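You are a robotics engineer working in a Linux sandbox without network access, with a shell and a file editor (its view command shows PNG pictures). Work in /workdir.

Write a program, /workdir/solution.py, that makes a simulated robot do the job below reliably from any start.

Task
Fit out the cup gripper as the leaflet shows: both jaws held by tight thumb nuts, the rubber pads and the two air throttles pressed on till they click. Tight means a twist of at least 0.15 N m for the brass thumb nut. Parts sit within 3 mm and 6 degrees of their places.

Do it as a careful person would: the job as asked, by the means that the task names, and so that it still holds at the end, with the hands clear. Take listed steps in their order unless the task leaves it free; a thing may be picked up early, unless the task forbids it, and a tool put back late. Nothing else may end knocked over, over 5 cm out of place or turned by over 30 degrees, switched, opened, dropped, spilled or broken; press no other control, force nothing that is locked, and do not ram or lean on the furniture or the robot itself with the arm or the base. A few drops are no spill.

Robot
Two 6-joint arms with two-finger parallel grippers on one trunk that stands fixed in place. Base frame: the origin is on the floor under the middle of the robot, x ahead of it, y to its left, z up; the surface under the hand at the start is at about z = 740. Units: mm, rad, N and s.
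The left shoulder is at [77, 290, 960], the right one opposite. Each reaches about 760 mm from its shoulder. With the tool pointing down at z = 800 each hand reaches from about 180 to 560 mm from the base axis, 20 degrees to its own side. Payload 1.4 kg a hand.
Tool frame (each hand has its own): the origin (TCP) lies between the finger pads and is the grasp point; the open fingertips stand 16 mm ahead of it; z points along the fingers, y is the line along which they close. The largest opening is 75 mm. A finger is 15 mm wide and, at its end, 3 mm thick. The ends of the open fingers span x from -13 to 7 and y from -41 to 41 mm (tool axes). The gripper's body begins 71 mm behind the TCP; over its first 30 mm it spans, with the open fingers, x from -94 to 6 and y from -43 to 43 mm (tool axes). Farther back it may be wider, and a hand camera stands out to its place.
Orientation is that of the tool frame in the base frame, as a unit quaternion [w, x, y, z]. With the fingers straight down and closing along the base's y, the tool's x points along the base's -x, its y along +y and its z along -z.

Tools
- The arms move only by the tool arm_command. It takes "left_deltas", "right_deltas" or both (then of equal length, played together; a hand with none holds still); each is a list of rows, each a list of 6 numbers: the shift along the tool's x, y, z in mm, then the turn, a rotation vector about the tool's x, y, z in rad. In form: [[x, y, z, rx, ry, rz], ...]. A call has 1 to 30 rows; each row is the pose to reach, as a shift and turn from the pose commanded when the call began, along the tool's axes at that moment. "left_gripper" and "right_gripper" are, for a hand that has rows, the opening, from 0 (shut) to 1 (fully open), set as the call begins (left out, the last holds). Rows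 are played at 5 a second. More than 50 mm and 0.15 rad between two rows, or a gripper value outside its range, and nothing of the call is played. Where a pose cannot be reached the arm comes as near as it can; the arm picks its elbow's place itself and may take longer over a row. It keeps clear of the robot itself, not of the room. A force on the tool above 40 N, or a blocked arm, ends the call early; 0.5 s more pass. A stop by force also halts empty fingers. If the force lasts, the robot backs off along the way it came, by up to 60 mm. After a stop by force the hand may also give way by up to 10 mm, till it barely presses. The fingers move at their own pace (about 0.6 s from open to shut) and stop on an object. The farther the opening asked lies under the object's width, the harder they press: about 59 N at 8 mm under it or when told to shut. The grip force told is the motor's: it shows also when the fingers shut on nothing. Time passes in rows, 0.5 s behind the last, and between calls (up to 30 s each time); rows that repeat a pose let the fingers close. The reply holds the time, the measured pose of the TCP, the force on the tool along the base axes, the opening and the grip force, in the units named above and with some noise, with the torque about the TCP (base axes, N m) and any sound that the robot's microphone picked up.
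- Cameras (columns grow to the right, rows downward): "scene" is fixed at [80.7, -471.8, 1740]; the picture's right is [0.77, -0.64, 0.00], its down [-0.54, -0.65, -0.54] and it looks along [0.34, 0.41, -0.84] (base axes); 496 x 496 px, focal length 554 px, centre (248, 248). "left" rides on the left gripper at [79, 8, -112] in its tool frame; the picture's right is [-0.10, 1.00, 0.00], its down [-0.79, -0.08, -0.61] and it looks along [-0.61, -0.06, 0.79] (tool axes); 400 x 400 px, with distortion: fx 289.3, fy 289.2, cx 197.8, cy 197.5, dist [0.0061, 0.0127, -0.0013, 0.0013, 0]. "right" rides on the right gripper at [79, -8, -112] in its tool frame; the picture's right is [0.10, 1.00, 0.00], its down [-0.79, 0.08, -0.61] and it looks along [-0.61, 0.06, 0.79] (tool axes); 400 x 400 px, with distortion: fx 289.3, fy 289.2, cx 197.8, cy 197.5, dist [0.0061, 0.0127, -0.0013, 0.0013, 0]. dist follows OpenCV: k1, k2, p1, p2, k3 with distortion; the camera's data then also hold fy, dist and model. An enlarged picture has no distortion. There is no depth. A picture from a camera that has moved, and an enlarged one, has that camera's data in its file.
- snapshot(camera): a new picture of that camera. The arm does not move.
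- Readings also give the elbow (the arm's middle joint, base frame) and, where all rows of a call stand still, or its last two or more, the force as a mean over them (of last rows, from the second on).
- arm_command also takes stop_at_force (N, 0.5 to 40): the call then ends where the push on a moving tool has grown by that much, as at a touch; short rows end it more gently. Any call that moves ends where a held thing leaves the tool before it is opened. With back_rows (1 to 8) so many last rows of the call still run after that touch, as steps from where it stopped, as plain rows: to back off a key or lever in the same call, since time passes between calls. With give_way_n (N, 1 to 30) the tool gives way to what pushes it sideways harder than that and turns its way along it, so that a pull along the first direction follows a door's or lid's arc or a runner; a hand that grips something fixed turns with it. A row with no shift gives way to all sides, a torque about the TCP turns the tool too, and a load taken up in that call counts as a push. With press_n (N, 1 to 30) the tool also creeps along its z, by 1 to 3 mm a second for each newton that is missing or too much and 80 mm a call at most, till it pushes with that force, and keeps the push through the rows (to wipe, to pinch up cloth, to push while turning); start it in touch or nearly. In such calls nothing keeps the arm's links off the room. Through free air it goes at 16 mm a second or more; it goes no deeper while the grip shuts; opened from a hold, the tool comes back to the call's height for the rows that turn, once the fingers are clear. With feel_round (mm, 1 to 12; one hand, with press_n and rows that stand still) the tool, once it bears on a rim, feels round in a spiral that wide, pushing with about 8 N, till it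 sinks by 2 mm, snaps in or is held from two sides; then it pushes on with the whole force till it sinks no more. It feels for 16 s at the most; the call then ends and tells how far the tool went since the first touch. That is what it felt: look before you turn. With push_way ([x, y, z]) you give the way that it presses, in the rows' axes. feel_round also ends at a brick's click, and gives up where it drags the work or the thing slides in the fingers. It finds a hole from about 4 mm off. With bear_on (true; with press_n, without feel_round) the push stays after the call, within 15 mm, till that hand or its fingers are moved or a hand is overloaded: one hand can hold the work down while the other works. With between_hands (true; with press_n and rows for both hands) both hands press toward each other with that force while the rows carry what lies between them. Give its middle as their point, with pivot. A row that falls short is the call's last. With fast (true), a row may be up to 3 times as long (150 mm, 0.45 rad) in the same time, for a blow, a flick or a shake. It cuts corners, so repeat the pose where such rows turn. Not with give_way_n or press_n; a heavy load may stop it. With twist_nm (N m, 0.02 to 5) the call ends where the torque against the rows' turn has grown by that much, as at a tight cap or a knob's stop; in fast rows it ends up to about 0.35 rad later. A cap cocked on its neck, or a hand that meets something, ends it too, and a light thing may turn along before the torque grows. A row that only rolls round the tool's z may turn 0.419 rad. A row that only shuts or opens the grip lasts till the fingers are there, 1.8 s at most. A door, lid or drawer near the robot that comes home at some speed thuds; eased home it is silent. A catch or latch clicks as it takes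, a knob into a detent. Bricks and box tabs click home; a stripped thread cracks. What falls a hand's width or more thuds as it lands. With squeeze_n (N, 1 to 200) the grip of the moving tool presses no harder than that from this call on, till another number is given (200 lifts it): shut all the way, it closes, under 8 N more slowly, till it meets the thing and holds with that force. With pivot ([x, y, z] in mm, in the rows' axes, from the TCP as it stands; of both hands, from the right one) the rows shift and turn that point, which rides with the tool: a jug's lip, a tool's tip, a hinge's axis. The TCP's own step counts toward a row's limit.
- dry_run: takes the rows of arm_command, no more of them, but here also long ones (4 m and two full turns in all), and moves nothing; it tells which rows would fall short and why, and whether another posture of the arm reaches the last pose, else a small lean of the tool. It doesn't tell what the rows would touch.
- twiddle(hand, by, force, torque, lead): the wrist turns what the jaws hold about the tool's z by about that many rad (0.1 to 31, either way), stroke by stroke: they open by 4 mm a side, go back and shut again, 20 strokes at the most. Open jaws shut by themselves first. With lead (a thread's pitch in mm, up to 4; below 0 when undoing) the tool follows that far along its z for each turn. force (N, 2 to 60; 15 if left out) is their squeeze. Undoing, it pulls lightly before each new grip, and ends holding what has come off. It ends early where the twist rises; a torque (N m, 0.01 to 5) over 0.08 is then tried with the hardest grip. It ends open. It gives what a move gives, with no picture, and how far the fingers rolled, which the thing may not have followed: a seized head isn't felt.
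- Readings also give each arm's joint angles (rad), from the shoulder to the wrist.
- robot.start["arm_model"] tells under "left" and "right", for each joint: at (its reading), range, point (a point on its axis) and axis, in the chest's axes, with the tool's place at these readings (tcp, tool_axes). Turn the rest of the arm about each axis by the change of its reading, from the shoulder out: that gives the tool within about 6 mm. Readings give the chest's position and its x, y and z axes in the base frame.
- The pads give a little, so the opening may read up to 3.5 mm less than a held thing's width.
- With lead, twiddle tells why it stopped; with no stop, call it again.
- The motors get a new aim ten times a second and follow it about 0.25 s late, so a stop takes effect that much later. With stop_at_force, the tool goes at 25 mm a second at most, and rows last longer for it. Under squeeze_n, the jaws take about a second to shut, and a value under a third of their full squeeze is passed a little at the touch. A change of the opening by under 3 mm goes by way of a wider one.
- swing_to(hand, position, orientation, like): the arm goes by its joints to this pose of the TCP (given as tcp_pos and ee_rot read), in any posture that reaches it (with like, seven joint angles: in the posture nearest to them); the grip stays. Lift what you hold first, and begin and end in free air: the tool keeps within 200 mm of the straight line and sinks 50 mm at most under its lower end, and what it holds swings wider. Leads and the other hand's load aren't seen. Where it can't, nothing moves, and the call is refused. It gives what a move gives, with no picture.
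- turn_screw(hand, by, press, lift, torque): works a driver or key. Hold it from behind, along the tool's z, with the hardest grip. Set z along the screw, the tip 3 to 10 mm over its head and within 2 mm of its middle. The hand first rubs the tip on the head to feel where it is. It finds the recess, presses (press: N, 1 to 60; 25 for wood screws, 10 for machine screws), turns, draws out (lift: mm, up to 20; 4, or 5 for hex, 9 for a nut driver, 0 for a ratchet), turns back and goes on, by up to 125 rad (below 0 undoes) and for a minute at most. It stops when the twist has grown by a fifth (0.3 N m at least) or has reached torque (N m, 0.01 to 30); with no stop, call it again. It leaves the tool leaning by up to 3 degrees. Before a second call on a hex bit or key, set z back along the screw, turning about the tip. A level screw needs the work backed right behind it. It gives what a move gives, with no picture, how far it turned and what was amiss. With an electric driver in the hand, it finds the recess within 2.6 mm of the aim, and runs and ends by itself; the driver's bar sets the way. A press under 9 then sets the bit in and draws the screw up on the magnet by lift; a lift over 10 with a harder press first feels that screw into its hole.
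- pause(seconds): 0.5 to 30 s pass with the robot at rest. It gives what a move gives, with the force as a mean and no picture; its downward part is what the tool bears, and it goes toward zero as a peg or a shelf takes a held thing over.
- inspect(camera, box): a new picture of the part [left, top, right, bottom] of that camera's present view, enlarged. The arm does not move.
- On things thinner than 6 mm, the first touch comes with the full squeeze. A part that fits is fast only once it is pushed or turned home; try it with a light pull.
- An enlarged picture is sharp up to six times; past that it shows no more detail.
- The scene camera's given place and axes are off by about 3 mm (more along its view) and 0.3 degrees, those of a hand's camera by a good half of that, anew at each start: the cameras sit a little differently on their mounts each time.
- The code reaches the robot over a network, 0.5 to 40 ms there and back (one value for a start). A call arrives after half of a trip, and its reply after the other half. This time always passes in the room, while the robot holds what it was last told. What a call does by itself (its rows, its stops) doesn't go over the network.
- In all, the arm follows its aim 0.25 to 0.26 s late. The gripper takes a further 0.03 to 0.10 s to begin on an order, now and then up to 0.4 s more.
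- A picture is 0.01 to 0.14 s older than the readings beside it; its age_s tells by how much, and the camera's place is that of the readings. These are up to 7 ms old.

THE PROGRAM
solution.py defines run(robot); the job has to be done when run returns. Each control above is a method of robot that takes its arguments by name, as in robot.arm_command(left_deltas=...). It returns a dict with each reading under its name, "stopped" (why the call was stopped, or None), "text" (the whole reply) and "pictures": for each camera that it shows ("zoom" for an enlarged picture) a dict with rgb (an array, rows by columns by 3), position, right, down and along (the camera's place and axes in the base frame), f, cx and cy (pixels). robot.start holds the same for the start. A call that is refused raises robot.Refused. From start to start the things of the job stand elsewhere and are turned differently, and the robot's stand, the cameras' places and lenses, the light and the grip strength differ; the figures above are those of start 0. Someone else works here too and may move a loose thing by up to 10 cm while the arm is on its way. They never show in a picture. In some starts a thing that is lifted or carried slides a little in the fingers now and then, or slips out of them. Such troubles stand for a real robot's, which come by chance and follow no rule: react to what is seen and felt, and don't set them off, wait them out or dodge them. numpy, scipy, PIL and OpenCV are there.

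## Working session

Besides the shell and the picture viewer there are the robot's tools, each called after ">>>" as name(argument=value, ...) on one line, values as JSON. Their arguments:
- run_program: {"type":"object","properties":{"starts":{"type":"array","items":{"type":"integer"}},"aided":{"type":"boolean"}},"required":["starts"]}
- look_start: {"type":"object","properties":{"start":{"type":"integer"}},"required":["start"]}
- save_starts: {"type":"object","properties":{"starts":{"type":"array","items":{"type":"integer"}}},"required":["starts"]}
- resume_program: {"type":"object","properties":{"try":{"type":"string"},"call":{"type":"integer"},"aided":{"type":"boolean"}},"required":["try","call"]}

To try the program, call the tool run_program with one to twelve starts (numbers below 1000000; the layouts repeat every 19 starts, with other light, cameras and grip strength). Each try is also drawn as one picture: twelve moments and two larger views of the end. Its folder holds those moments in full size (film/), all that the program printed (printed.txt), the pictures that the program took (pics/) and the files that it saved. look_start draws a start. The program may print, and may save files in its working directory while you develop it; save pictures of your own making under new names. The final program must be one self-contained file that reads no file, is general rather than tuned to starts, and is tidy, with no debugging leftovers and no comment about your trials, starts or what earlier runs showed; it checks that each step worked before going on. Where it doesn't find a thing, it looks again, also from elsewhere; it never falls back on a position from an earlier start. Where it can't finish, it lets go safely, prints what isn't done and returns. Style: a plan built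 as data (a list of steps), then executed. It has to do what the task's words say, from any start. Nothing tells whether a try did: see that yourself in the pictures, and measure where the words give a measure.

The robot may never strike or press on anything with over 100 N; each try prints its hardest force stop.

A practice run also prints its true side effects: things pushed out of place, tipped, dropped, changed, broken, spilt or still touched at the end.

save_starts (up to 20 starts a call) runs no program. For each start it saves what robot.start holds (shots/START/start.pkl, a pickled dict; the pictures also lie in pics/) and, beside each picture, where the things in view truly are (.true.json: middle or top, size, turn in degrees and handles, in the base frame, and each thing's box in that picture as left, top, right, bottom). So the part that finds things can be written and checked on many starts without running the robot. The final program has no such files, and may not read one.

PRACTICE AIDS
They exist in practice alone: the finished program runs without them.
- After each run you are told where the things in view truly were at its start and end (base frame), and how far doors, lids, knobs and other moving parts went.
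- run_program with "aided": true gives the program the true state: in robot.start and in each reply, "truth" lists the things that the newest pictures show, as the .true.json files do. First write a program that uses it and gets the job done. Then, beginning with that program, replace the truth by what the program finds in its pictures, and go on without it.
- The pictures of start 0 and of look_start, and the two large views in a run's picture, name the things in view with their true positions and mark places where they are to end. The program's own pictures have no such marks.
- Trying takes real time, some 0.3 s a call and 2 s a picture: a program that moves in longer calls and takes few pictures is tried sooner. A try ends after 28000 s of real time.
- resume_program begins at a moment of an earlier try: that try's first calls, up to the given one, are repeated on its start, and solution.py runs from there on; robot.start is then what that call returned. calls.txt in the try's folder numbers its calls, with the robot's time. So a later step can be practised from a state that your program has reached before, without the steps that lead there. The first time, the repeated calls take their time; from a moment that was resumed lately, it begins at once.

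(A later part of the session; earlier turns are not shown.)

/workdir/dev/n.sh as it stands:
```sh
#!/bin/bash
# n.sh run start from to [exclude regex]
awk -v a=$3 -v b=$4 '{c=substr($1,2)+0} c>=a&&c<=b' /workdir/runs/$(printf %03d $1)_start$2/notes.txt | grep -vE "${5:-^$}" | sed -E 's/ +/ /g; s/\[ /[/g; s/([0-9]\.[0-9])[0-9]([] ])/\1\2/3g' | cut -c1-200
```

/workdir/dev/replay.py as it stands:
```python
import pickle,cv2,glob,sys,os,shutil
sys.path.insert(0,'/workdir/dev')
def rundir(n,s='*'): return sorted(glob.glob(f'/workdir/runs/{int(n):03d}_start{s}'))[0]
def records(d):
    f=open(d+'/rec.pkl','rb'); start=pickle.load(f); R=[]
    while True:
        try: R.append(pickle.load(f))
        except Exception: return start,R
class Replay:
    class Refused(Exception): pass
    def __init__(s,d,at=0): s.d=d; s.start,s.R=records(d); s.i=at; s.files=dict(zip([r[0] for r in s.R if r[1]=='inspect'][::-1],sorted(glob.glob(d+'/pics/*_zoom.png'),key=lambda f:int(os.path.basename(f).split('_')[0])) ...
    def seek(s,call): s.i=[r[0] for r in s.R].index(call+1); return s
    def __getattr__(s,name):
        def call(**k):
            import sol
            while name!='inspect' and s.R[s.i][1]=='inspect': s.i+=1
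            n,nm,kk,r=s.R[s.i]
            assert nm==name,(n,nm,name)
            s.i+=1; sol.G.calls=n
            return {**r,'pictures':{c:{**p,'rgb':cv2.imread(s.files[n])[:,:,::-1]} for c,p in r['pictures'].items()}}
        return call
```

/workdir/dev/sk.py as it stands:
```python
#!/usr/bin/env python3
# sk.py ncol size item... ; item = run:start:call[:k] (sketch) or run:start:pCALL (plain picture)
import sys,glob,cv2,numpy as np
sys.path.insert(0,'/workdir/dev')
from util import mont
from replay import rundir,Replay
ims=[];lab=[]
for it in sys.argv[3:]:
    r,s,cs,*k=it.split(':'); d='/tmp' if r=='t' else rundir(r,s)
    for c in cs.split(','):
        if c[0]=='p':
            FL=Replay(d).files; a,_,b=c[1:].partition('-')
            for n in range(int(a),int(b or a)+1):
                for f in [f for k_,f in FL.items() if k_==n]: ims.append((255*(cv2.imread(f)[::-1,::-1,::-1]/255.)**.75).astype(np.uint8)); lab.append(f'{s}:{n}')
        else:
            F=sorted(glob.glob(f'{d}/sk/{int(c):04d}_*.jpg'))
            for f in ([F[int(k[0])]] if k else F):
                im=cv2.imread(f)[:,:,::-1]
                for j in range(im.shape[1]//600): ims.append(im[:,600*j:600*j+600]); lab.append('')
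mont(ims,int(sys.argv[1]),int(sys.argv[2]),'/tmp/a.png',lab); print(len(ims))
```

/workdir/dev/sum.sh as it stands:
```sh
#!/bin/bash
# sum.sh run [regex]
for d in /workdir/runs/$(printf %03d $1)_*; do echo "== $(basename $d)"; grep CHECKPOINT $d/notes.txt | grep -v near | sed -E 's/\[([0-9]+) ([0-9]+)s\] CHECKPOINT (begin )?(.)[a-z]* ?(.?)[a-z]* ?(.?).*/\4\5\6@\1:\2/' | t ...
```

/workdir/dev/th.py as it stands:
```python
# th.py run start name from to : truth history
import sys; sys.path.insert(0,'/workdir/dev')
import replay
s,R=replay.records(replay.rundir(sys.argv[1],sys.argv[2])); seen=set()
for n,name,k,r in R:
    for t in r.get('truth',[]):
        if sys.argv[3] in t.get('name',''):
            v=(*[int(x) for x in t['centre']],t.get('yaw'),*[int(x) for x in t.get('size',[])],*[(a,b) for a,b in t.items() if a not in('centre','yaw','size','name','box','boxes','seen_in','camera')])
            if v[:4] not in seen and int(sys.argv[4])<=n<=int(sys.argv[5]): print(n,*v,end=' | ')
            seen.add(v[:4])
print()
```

```bash
cd /workdir && dev/sum.sh 22 'SETBACK|Error|trouble|cpu' | cut -c1-260 | awk '!/no hand gets|was found/ || !s[$4$5$6$7$8]++'
```

```text
== 022_start21
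lj@61:53 rj@105:126 ltn@129:156 rtn@215:306 rtn@313:483 rip@353:530 rop@376:558 lip@399:587 lop@428:622 bt@452:654 rt@479:693 e@508:738 
[309 479s] trouble stopped in row 9 (left hand): the held thing left the tool; the commanded pose is now the measured one None [ 6.1 -2.3  0.1] [ 0.38  0.81  0.    1.36  0.14  1.06 -0.57]
[309 479s] SETBACK stopped in row 9 (left hand): the held thing left the tool; the commanded pose is now the measured one [('carry_out', 1440), ('screw_on', 1354), ('tighten', 1325), ('swing', 1278), ('play', 713)]
[513 747s] cpu 52.86 {'arm_command': 1022, 'swing_to': 2, 'inspect': 185}
371:snap 394:snap 423:snap 447:snap 474:snap 503:snap 
== 022_start22
lj@52:51 rj@92:114 rj@99:122 rj@111:139 rj@123:156 rj@135:174 rj@147:191 e@155:204 
[95 117s] SETBACK no hand gets at the right jaw [('carry_out', 1440), ('seat_jaw', 1238), ('bring', 1196), ('fetch', 1096), ('plan_leg', 1009)]
[160 211s] cpu 24.331 {'arm_command': 216, 'swing_to': 2, 'inspect': 79}

== 022_start25
lj@55:49 rj@85:88 ltn@116:122 rtn@230:324 rip@334:516 rop@359:547 lip@389:585 lop@418:621 bt@447:657 rt@494:738 e@522:776 
[527 784s] cpu 61.598 {'arm_command': 1026, 'swing_to': 2, 'inspect': 196}
354:snap 384:snap 413:snap 442:snap 489:snap 517:snap 
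== 022_start26
lj@51:50 rj@96:113 ltn@139:176 rtn@243:359 rtn@322:502 rip@453:715 rop@481:752 lip@515:794 lop@540:826 bt@567:859 bt@602:916 rt@634:962 e@661:1000 
[318 498s] trouble stopped in row 5 (right hand): the held thing left the tool; the commanded pose is now the measured one None [-2.7 -0.6  0. ] [ 0.29  0.89  0.    1.29  0.19  0.99 -0.51]
[318 498s] SETBACK stopped in row 5 (right hand): the held thing left the tool; the commanded pose is now the measured one [('carry_out', 1440), ('screw_on', 1348), ('run_down', 1315), ('swing', 1278), ('play', 713)]
[592 895s] SETBACK the blue throttle does not sit in the fingers as it was taken [('carry_out', 1440), ('press_on', 1255), ('bring', 1201), ('slip_on', 1169), ('sight', 1134), ('check_grip', 1070)]
[666 1010s] cpu 85.156 {'arm_command': 1442, 'swing_to': 3, 'inspect': 209}
476:snap 510:snap 535:snap 562:snap 629:snap 656:snap 
== 022_start27
lj@50:48 rj@76:82 rj@92:105 rj@112:129 rj@124:146 rj@136:163 rj@148:179 e@156:193 
[88 101s] trouble stopped in row 8 (left hand): the held thing left the tool; the commanded pose is now the measured one None [ 8.6 -3.9  0.7] [0.46 0.91 0.   0.93 0.69 1.9  0.4 ]
[88 101s] SETBACK stopped in row 8 (left hand): the held thing left the tool; the commanded pose is now the measured one [('carry_out', 1440), ('seat_jaw', 1238), ('bring', 1198), ('travel', 732), ('move', 718), ('play', 713)]
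[161 199s] cpu 20.858 {'arm_command': 206, 'swing_to': 2, 'inspect': 87}

== 022_start29
lj@61:56 rj@106:122 ltn@132:158 rtn@228:322 rip@334:506 rop@360:543 lip@387:578 lop@412:612 bt@437:647 rt@463:687 e@490:723 
[495 731s] cpu 69.604 {'arm_command': 1019, 'swing_to': 2, 'inspect': 198}
355:snap 382:snap 407:snap 432:snap 458:snap 485:snap 
== 022_start31
lj@55:49 rj@98:110 ltn@137:169 rtn@224:323 rip@322:488 rop@352:523 lip@376:556 lop@403:589 bt@435:629 rt@481:698 e@504:733 
[509 743s] cpu 60.3 {'arm_command': 1049, 'swing_to': 2, 'inspect': 192}
347:snap 371:snap 398:snap 430:snap 476:snap 499:snap 
== 022_start36
lj@61:51 rj@91:88 ltn@117:125 rtn@221:297 rip@317:467 rop@359:514 lip@384:548 lop@406:578 bt@431:612 rt@458:652 e@483:684 
[488 693s] cpu 60.949 {'arm_command': 958, 'swing_to': 1, 'inspect': 191}
354:snap 379:snap 401:snap 426:snap 453:snap 478:snap 
== 022_start37
lj@53:48 lj@76:81 lj@157:189 lj@227:282 lj@300:376 lj@370:469 e@442:562 
[72 78s] trouble stopped in row 9 (right hand): the held thing left the tool; the commanded pose is now the measured one None [ 1.2 -1.9 -0.3] [ 0.79  0.52  0.    1.5   1.17  1.63 -0.66]
[72 78s] SETBACK stopped in row 9 (right hand): the held thing left the tool; the commanded pose is now the measured one [('carry_out', 1440), ('seat_jaw', 1238), ('bring', 1196), ('fetch', 1105), ('set_down', 1084), ('travel', 73
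[153 185s] SETBACK no left jaw was found [('carry_out', 1440), ('seat_jaw', 1238), ('bring', 1196), ('fetch', 1095), ('find', 912)]
[447 568s] cpu 74.4 {'arm_command': 517, 'swing_to': 2, 'inspect': 199}
72:thud 
== 022_start38
lj@55:51 rj@86:91 ltn@125:150 rtn@223:307 rip@367:544 rop@393:581 lip@426:623 lop@455:666 bt@489:715 rt@540:790 e@567:827 
[572 835s] cpu 74.958 {'arm_command': 1104, 'swing_to': 1, 'inspect': 212}
388:snap 421:snap 450:snap 484:snap 535:snap 562:snap 
== 022_start39
lj@52:48 rj@78:84 ltn@107:121 rtn@195:282 rip@298:456 rop@323:486 lip@348:516 lop@372:545 bt@395:572 rt@439:641 e@466:678 
[471 688s] cpu 51.888 {'arm_command': 906, 'swing_to': 2, 'inspect': 180}
318:snap 343:snap 367:snap 390:snap 434:snap 461:snap 
== 022_start42
lj@58:50 rj@82:82 ltn@147:171 ltn@229:317 ltn@246:336 rtn@269:360 rip@367:529 rop@393:557 lip@417:588 lop@442:616 bt@469:649 rt@511:714 e@558:788 
[225 312s] trouble stopped in row 10 (left hand): the held thing left the tool; the commanded pose is now the measured one None [ 4.9 -1.6 -0.9] [ 0.2   0.87  0.    1.17  0.61  1.13 -0.67]
[225 312s] SETBACK stopped in row 10 (left hand): the held thing left the tool; the commanded pose is now the measured one [('carry_out', 1440), ('screw_on', 1354), ('tighten', 1325), ('swing', 1278), ('play', 713)]
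[242 332s] trouble stopped in row 10 (left hand): the held thing left the tool; the commanded pose is now the measured one None [ 2.6 -1.1 -0.4] [ 0.19  0.89  0.    1.14  0.64  1.09 -0.74]
[242 332s] SETBACK stopped in row 10 (left hand): the held thing left the tool; the commanded pose is now the measured one [('carry_out', 1440), ('screw_on', 1354), ('tighten', 1325), ('swing', 1278), ('play', 713)]
[563 796s] cpu 73.082 {'arm_command': 998, 'swing_to': 3, 'inspect': 214}
388:snap 412:snap 437:snap 464:snap 506:snap 553:snap 
```

View /workdir/runs/022_start37/film.png

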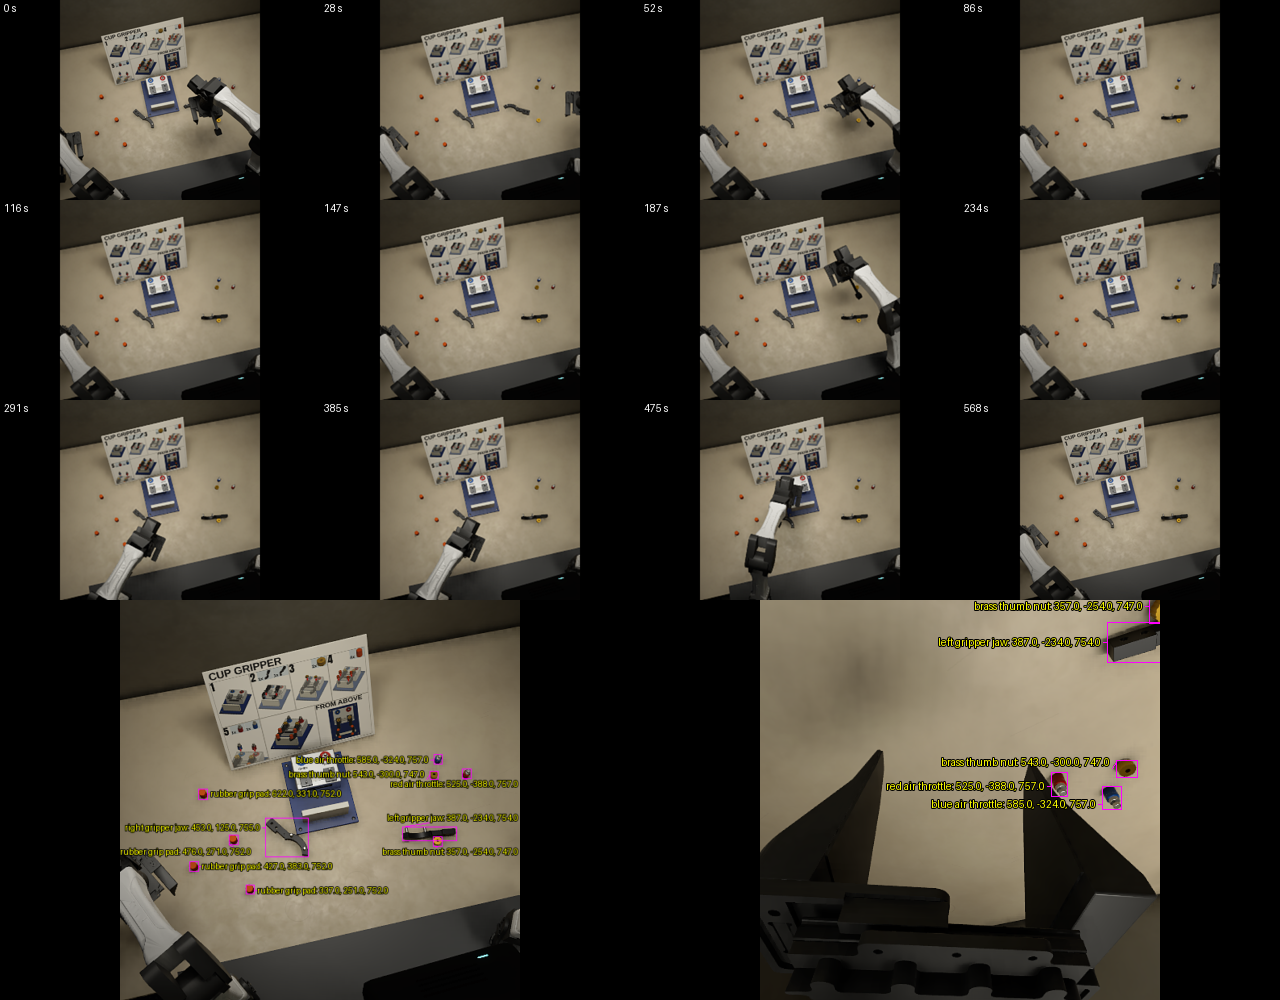

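```bash
cd /workdir && dev/n.sh 22 37 53 80 'search|bearings'; python3 dev/th.py 22 37 'left grip' 50 100; echo; dev/n.sh 22 27 76 110 'search|bearings';  python3 dev/th.py 22 27 'right grip' 70 100; echo; dev/n.sh 22 22 92 100; dev/sk.py 4 400 22:37:p70-85 22:27:p86-104 22:22:p93-96
```

```text
[53 48s] found rubber pad [421.77 388.4 748.28] 0.026
[53 48s] CHECKPOINT begin left jaw
[60 52s] leg left jaw [128.67 163.36 136.4 8.1] right tilt 0.1 from [408.7 -206.7 737.9] -2.042 to [284.1 -59.6 740. ] -1.571 False
[63 61s] leg left jaw [128.67 163.36 136.4 8.1] right tilt 0.1 from [408.7 -206.7 737.9] -2.042 to [284.1 -59.6 740. ] -1.571 False
[66 69s] pick 0 miss [-2.44 -1.8 -37.31] part [406.8 -207.5 739.2 -0.0 -0. -2.0]
[68 73s] pick 1 miss [0.16 0.25 1.1] part [406.2 -206.8 739.8 -0.0 -0. -2.0]
[69 74s] gripped 22.9 51.8
[71 75s] held 0.699 0.664 [-0.04 -0.02 0.0 -0.0 -0.3 -0.2]
[72 78s] HEARD thud
[72 78s] trouble stopped in row 9 (right hand): the held thing left the tool; the commanded pose is now the measured one None [1.2 -1.9 -0.3] [0.79 0.52 0. 1.5 1.1 1.6 -0.6]
[72 78s] SETBACK stopped in row 9 (right hand): the held thing left the tool; the commanded pose is now the measured one [('carry_out', 1440), ('seat_jaw', 1238), ('bring', 1196), ('fetch', 1105), ('s
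[76 81s] CHECKPOINT begin left jaw
69 447 -158 756 153.0 35 142 30 ('tilt', 0) ('foot_top_z', [741.0, 771.0]) | 70 447 -158 776 153.0 35 142 30 ('tilt', 1) ('foot_top_z', [760.0, 792.0]) | 72 387 -234 754 -96.0 35 142 30 ('tilt', 90) ('foot_top_z', [729.0, 780.0]) | 

[76 82s] seated [0.27 0.22 -0.0 2.5 0.9 1.9]
[76 82s] CHECKPOINT begin right jaw
[80 90s] leg right jaw [6.26 154.66] left tilt 0.703 from [638.8 154.1 737.0] 0.121 to [603.4 -9.3 805.9 ] 0.005 True
[82 93s] pick 0 miss [-0.12 2.21 -41.5] part [639.9 155.3 738.7 -0.0 -0. 0.1]
[84 96s] pick 1 miss [0.11 -0.42 0. ] part [640.0 155.1 738.9 -0. 0. 0.1]
[85 97s] gripped 22.8 51.2
[87 99s] held 0.783 0.8 [-0.06 0.02 0.0 0.0 -0.5 0.7]
[88 101s] trouble stopped in row 8 (left hand): the held thing left the tool; the commanded pose is now the measured one None [8.6 -3.9 0.7] [0.46 0.91 0. 0.9 0.6 1.9 0.4 ]
[88 101s] SETBACK stopped in row 8 (left hand): the held thing left the tool; the commanded pose is now the measured one [('carry_out', 1440), ('seat_jaw', 1238), ('bring', 1198), ('travel', 732), ('m
[92 105s] CHECKPOINT begin right jaw
[98 114s] on seat None
[104 121s] found right jaw [598.69 151.94 754.1] 0.516
[108 125s] leg right jaw [117.12 156.13] left tilt 0.8 from [646.8 186.7 737.1] 0.515 to [603.4 -9.3 805.9 ] 0.005 True
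[108 125s] SETBACK no hand gets at the right jaw [('carry_out', 1440), ('seat_jaw', 1238), ('bring', 1196), ('fetch', 1096), ('plan_leg', 1009)]
86 563 138 772 -83.0 35 142 30 ('tilt', 1) ('foot_top_z', [756.0, 789.0]) | 88 584 147 755 -60.0 35 142 30 ('tilt', 0) ('foot_top_z', [740.0, 770.0]) | 

[92 114s] bearings 0.85 333 [-0.16 -0.5 0.8] [1.4 -0.8 4.1 ]
[92 114s] seated [-0.15 0.17 0.0 2.7 2.2 -4.2]
[92 114s] CHECKPOINT begin right jaw
[95 117s] leg right jaw [238.13 397.33 116.3 122.9] left tilt 0.4 from [565.6 143.6 737.6] -2.697 to [329.1 59.6 740. ] 1.571 False
[95 117s] SETBACK no hand gets at the right jaw [('carry_out', 1440), ('seat_jaw', 1238), ('bring', 1196), ('fetch', 1096), ('plan_leg', 1009)]
[99 122s] CHECKPOINT begin right jaw
13
```

View /tmp/a.png

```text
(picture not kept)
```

```bash
cd /workdir; dev/n.sh 22 42 212 270 'search|bearings' | cut -c1-170; echo; dev/n.sh 22 26 310 332 'search|bearings' | cut -c1-170; echo; dev/n.sh 22 26 576 634 'search|bearings' | cut -c1-170; grep -h twists runs/022_*/notes.txt
```

```text
[213 287s] GAP 1.799 jaw [0.18 1.1 -14.23 0.7 1.4 0.9]
[214 290s] swing -1.396 [0. 0.05 0.03] [-4.8 -0.3 -1.2] 21.3 15.0 [-1.2 -0.0 2.7 3.7 3.5 7.4]
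[215 293s] swing 0.873 [-0.01 -0.05 -0.0] [-9. 5.4 -0.2] 30.2 0.0 [-0.0 0.2 2.3 -1.3 1.9 -3.2]
[216 296s] swing -1.396 [0.12 -0.12 0.0] [-10.3 1.3 -0.1] 20.4 11.5 [-2.1 0.5 2.1 -0.4 9.9 2.8]
[217 298s] swing 0.873 [-0.04 -0.04 0. ] [-4.1 2.3 -0.8] 30.4 0.0 [0.8 -1.4 2.3 -4.1 3.2 -0.3]
[218 301s] swing -1.396 [0.01 -0.11 0.0] [-9.7 1.1 -0.1] 21.3 15.4 [-0.5 0.0 1.6 3.7 5.2 2.8]
[219 304s] swing 0.873 [-0.02 -0.01 -0.0] [-5.1 2.6 -0.2] 30.3 0.0 [0.2 -0.6 1.9 -2.3 -2.3 1.0]
[220 306s] swing -1.396 [0.09 -0.07 0.0] [-9.9 1.4 0.5] 20.8 13.3 [-1.6 -0.0 0.3 5.4 8.4 7.5]
[221 309s] swing 0.873 [-0.02 -0.02 -0.0] [-6.3 2.8 -1.1] 30.9 0.0 [1.0 -0.5 2.8 -3.1 2.2 2.7]
[224 310s] GAP 0.22 jaw [0.2 1.12 -14.2 0.7 1.7 2.0]
[224 310s] CHECKPOINT near
[225 312s] trouble stopped in row 10 (left hand): the held thing left the tool; the commanded pose is now the measured one None [4.9 -1.6 -0.9] [0.2 0.87 0. 1.17 0.6 1.1 
[225 312s] SETBACK stopped in row 10 (left hand): the held thing left the tool; the commanded pose is now the measured one [('carry_out', 1440), ('screw_on', 1354), ('tig
[229 317s] CHECKPOINT begin left thumb nut
[234 321s] on seat [-0.51 0.35 0.4 7.6 -9.7 0.3]
[234 321s] stroke left 0.6 0.873 -1.396
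[241 329s] GAP 0.335 jaw [0.25 1.16 -14.3 0.5 1.6 2.4]
[241 329s] CHECKPOINT near
[242 332s] trouble stopped in row 10 (left hand): the held thing left the tool; the commanded pose is now the measured one None [2.6 -1.1 -0.4] [0.19 0.89 0. 1.1 0.6 1.0 
[242 332s] SETBACK stopped in row 10 (left hand): the held thing left the tool; the commanded pose is now the measured one [('carry_out', 1440), ('screw_on', 1354), ('tig
[246 336s] CHECKPOINT begin left thumb nut
[251 340s] on seat [-0.64 0.37 0.5 3.7 -7.5 -0.1]
[251 340s] stroke left 0.6 0.873 -1.396
[258 348s] GAP 0.308 jaw [0.25 1.12 -14.2 0.8 2.5 3.3]
[258 348s] CHECKPOINT near
[259 351s] swing -1.396 [-0.04 0.1 0.05] [-3.4 -0.5 -0.5] 20.7 16.6 [-1.5 -0.7 -1.4 -0.0 2.5 9.1]
[260 354s] swing -0.012 [-0.02 -0.02 0.0] [-2.6 1.5 0.6] 30.8 0.1 [1.0 0.4 1.3 -0.0 -7.5 -0.9]
[265 358s] twists [0. 0.3 0.24 0.32]
[269 360s] GAP 0.278 jaw [0.07 0.05 -14.1 0.3 1.8 4.1]
[269 360s] CHECKPOINT begin right thumb nut

[311 480s] GAP 5.022 jaw [-0.34 -1.22 -13.0 -0.4 6.0 -41.6]
[312 484s] swing -0.524 [0.01 0.03 0.0] [-3.1 -3.4 -1.2] 20.6 9.7 [0.3 -0.1 3.3 0. 0.5 2.3]
[313 486s] swing 1.396 [-0.03 0.03 -0.0] [0.7 0.4 0.9] 30.7 0.0 [1.0 1.6 6.8 4.1 1.7 -0.5]
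[314 489s] swing -0.524 [-0.02 0. 0.02] [2.6 1.5 0.3] 18.7 0.0 [5.9 -0.1 11.1 10.4 -16.1 -6.5]
[315 491s] swing 1.396 [-0.03 0.06 -0.0] [1.7 -0.5 0.3] 30.5 0.1 [1.0 1.4 5.4 5.7 -1.8 -3.1]
[316 494s] swing -0.524 [-0.08 0.09 0.0] [6.4 3.7 1.1] 18.7 0.3 [6.1 0.0 11.9 16.7 -19.1 -8.4 ]
[317 496s] swing 1.396 [0. 0.04 -0.04] [-2.6 0.5 0.8] 31.1 0.1 [0.7 1.0 5.4 -2.1 0.0 2.6 ]
[318 498s] trouble stopped in row 5 (right hand): the held thing left the tool; the commanded pose is now the measured one None [-2.7 -0.6 0. ] [0.29 0.89 0. 1.2 0.1 0.9 
[318 498s] SETBACK stopped in row 5 (right hand): the held thing left the tool; the commanded pose is now the measured one [('carry_out', 1440), ('screw_on', 1348), ('run
[322 502s] CHECKPOINT begin right thumb nut
[327 506s] on seat [-0.6 -0.92 4.44 -14.7 2.6 -0.0]
[327 506s] stroke right 0.915 1.396 -0.524

[577 875s] pick 1 miss [-0.6 -0.4 0.17] part [737.03 -287.0 739.4 -0. 0. -0.0]
[578 876s] gripped 16.8 58.1
[580 877s] held 0.291 0.678 [0.29 0.29 0.4 2.4 7.6 -0.1]
[583 881s] held 0.658 0.706 [0.16 -0.2 -0.06 -7.7 12.5 0.4]
[583 881s] sight [-2.24 0.15 25.5 -0.2 25.5 -5.6] F [0.4 0.9 0.4]
[586 886s] held 0.583 0.658 [1.96 0.19 0.1 1.0 17.4 0.0]
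[586 886s] sight [1.91 -1.62 11.8 0.5 23.4 -1.2] F [0.1 0. -0.3]
[589 890s] held 0.684 0.697 [-0.01 -0. -0. -0.01 0.2 0. ]
[589 890s] sight [-0.55 -0.88 12.4 3.2 6.9 0.5] F [7. 2.3 -1.1]
[590 895s] lower 3.0 3.5 [0.23 -1.22 -0.8 0.2 2.5 -3.1 ] F [1.1 1.2 2.8]
[592 895s] held 0.0 0.0 [-0. 0. 0. -0. -0. 0.]
[592 895s] SETBACK the blue throttle does not sit in the fingers as it was taken [('carry_out', 1440), ('press_on', 1255), ('bring', 1201), ('slip_on', 1169), ('sight', 1
[597 905s] held 0.305 0.453 [-2.04 -0.24 0.0 1.3 -50.8 0.2]
[598 909s] set down [428.31 151.44 740.4 0. -0.0 0.8] [-0.8 0. 1.8]
[602 916s] CHECKPOINT begin blue throttle
[606 923s] on seat None
[609 926s] leg blue throttle [7.3 13.72] left tilt 0.788 from [425.61 149.3 740.8] 0.351 to [654.7 18.1 802. ] -0.497 True
[611 930s] pick 0 miss [2.16 -1.97 -48.1] part [427.1 147.3 739.4 0.0 -0. 0.3]
[613 934s] pick 1 miss [0.86 -1.59 -1.2] part [427.3 146.4 739.1 0. 0. 0.3]
[614 935s] gripped 16.4 57.9
[616 936s] held 0.504 0.513 [0.06 -0. 0.17 0. 0.0 -0. ]
[619 941s] held 0.73 0.748 [0.06 -0.0 -0.0 1.8 16.2 -0.1]
[619 941s] sight [-0.97 -4.06 26.5 1.3 20.9 -0.0] F [-4.3 2.1 1.1]
[622 945s] held 0.643 0.696 [0.49 -0.19 -0.0 -7.4 -16.2 -0.4]
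[622 945s] sight [-2.05 0.32 11.0 -5.2 -9.1 2.7] F [-1.4 1.8 -0.9]
[625 950s] held 0.704 0.661 [0. -0. 0. 0. -0.05 0. ]
[625 950s] sight [-2.31 -0.16 14.1 2.2 5.8 -2.7] F [0.3 0. -0.5]
[626 954s] lower 3.0 3.5 [-1.35 -0.09 -0.0 1.4 5.6 -1. ] F [-3.1 1.7 0.6]
[628 954s] held 0.704 0.704 [-0.01 -0. 0. -0.05 0. 0. ]
[628 954s] sight [-0.51 -0.17 1.1 1.2 2.2 0.1] F [-3.1 1.7 0.6]
[629 957s] HEARD snap
[629 957s] lower 0 6.5 [-0.66 -0.19 -1.0 -2.8 -2.6 2.5] F [-3. 1.1 5. ]
[630 959s] lower 0 0.0 [1.2 -1.64 1.29 -2.6 -7.9 -0.6 ] F [-6.4 3.5 -1.8]
[634 962s] seated [-0.21 -0.11 0.1 -4.4 13.4 -0.0]
[634 962s] CHECKPOINT begin red throttle
[211 304s] twists [0.   0.25 0.17 0.37 0.27 0.44]
[299 464s] twists [0.   0.07 0.06 0.06]
[307 475s] twists [0.   0.05 0.02 0.06]
[332 505s] twists [0.   0.01 0.03 0.09]
[340 516s] twists [0.   0.05 0.03 0.02]
[349 528s] twists [0.   0.29 0.23 0.24 0.45]
[217 309s] twists [0.   0.04 0.09 0.1 ]
[226 322s] twists [0.   0.21 0.26 0.33 0.41]
[322 503s] twists [0.   0.05 0.07 0.06]
[330 514s] twists [0.   0.18 0.48 0.54]
[231 345s] twists [0.   0.1  0.11 0.13]
[239 357s] twists [0.   0.39 0.27 0.37]
[404 656s] twists [0.   0.08 0.09 0.03]
[412 667s] twists [0.   0.06 0.07 0.07]
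[420 677s] twists [0.   0.05 0.12 0.07]
[428 688s] twists [ 0.    0.02 -0.02  0.05]
[436 699s] twists [0.   0.08 0.09 0.13]
[449 713s] twists [0.   0.06 0.18 0.21 0.08 0.24 0.3  0.25 0.47]
[224 320s] twists [0.   0.19 0.26 0.27 0.54 0.41]
[318 490s] twists [0.   0.08 0.06 0.05]
[330 504s] twists [0.   0.1  0.15 0.13 0.1  0.2  0.38 0.46]
[220 321s] twists [0.   0.34 0.41]
[308 474s] twists [0.   0.09 0.06 0.03]
[318 486s] twists [0.   0.19 0.34 0.26 0.27 0.41]
[207 283s] twists [0.   0.08 0.12 0.02]
[217 295s] twists [0.   0.13 0.28 0.24 0.27 0.41]
[305 453s] twists [0.   0.05 0.06 0.08]
[313 465s] twists [0.   0.23 0.5  0.35]
[219 305s] twists [0.   0.06 0.06 0.15 0.2  0.12 0.13 0.28 0.3 ]
[355 532s] twists [0.   0.08 0.12 0.09]
[363 542s] twists [0.   0.21 0.28 0.29]
[191 280s] twists [0.   0.19 0.34 0.39]
[286 442s] twists [0.   0.09 0.11 0.09]
[294 453s] twists [0.   0.21 0.28 0.33]
[265 358s] twists [0.   0.3  0.24 0.32]
[354 516s] twists [0.   0.02 0.04 0.1 ]
[363 527s] twists [0.   0.12 0.33 0.25 0.47]
```

```bash
cd /workdir && dev/sk.py 4 400 22:26:589:-1 22:26:592 22:26:597:0 22:26:628:-1 22:26:327:-1 22:26:311:0; dev/n.sh 22 26 567 576; dev/n.sh 22 26 590 593
```

```text
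11
[567 859s] bearings 0.9 770 [0.04 -1.09 0.4] [-3.2 -0.8 -2.4]
[567 859s] seated [0.59 -0.13 -0.8 3.5 -8.4 0.0]
[567 859s] CHECKPOINT begin blue throttle
[570 866s] search 0.07 -> 0.841
[573 866s] leg blue throttle [286.61 14.23 295.5 16.5] right tilt 0.915 from [735.2 -285.4 739.6] -0.015 to [654.7 18.1 802. ] 0.899 True
[575 871s] pick 0 miss [-0.32 0.42 -47.0] part [736.8 -286.4 739.8 -0.0 0. -0.0]
[590 895s] lower 3.0 3.5 [0.23 -1.22 -0.8 0.2 2.5 -3.1 ] F [1.1 1.2 2.8]
[592 895s] bearings 0.49 614 [-0.08 -2.4 -1.6] [1.3 1.2 -4.8]
[592 895s] held 0.0 0.0 [-0. 0. 0. -0. -0. 0.]
[592 895s] SETBACK the blue throttle does not sit in the fingers as it was taken [('carry_out', 1440), ('press_on', 1255), ('bring', 1201), ('slip_on', 1169), ('sight', 1134), ('check_grip', 1070)]
```

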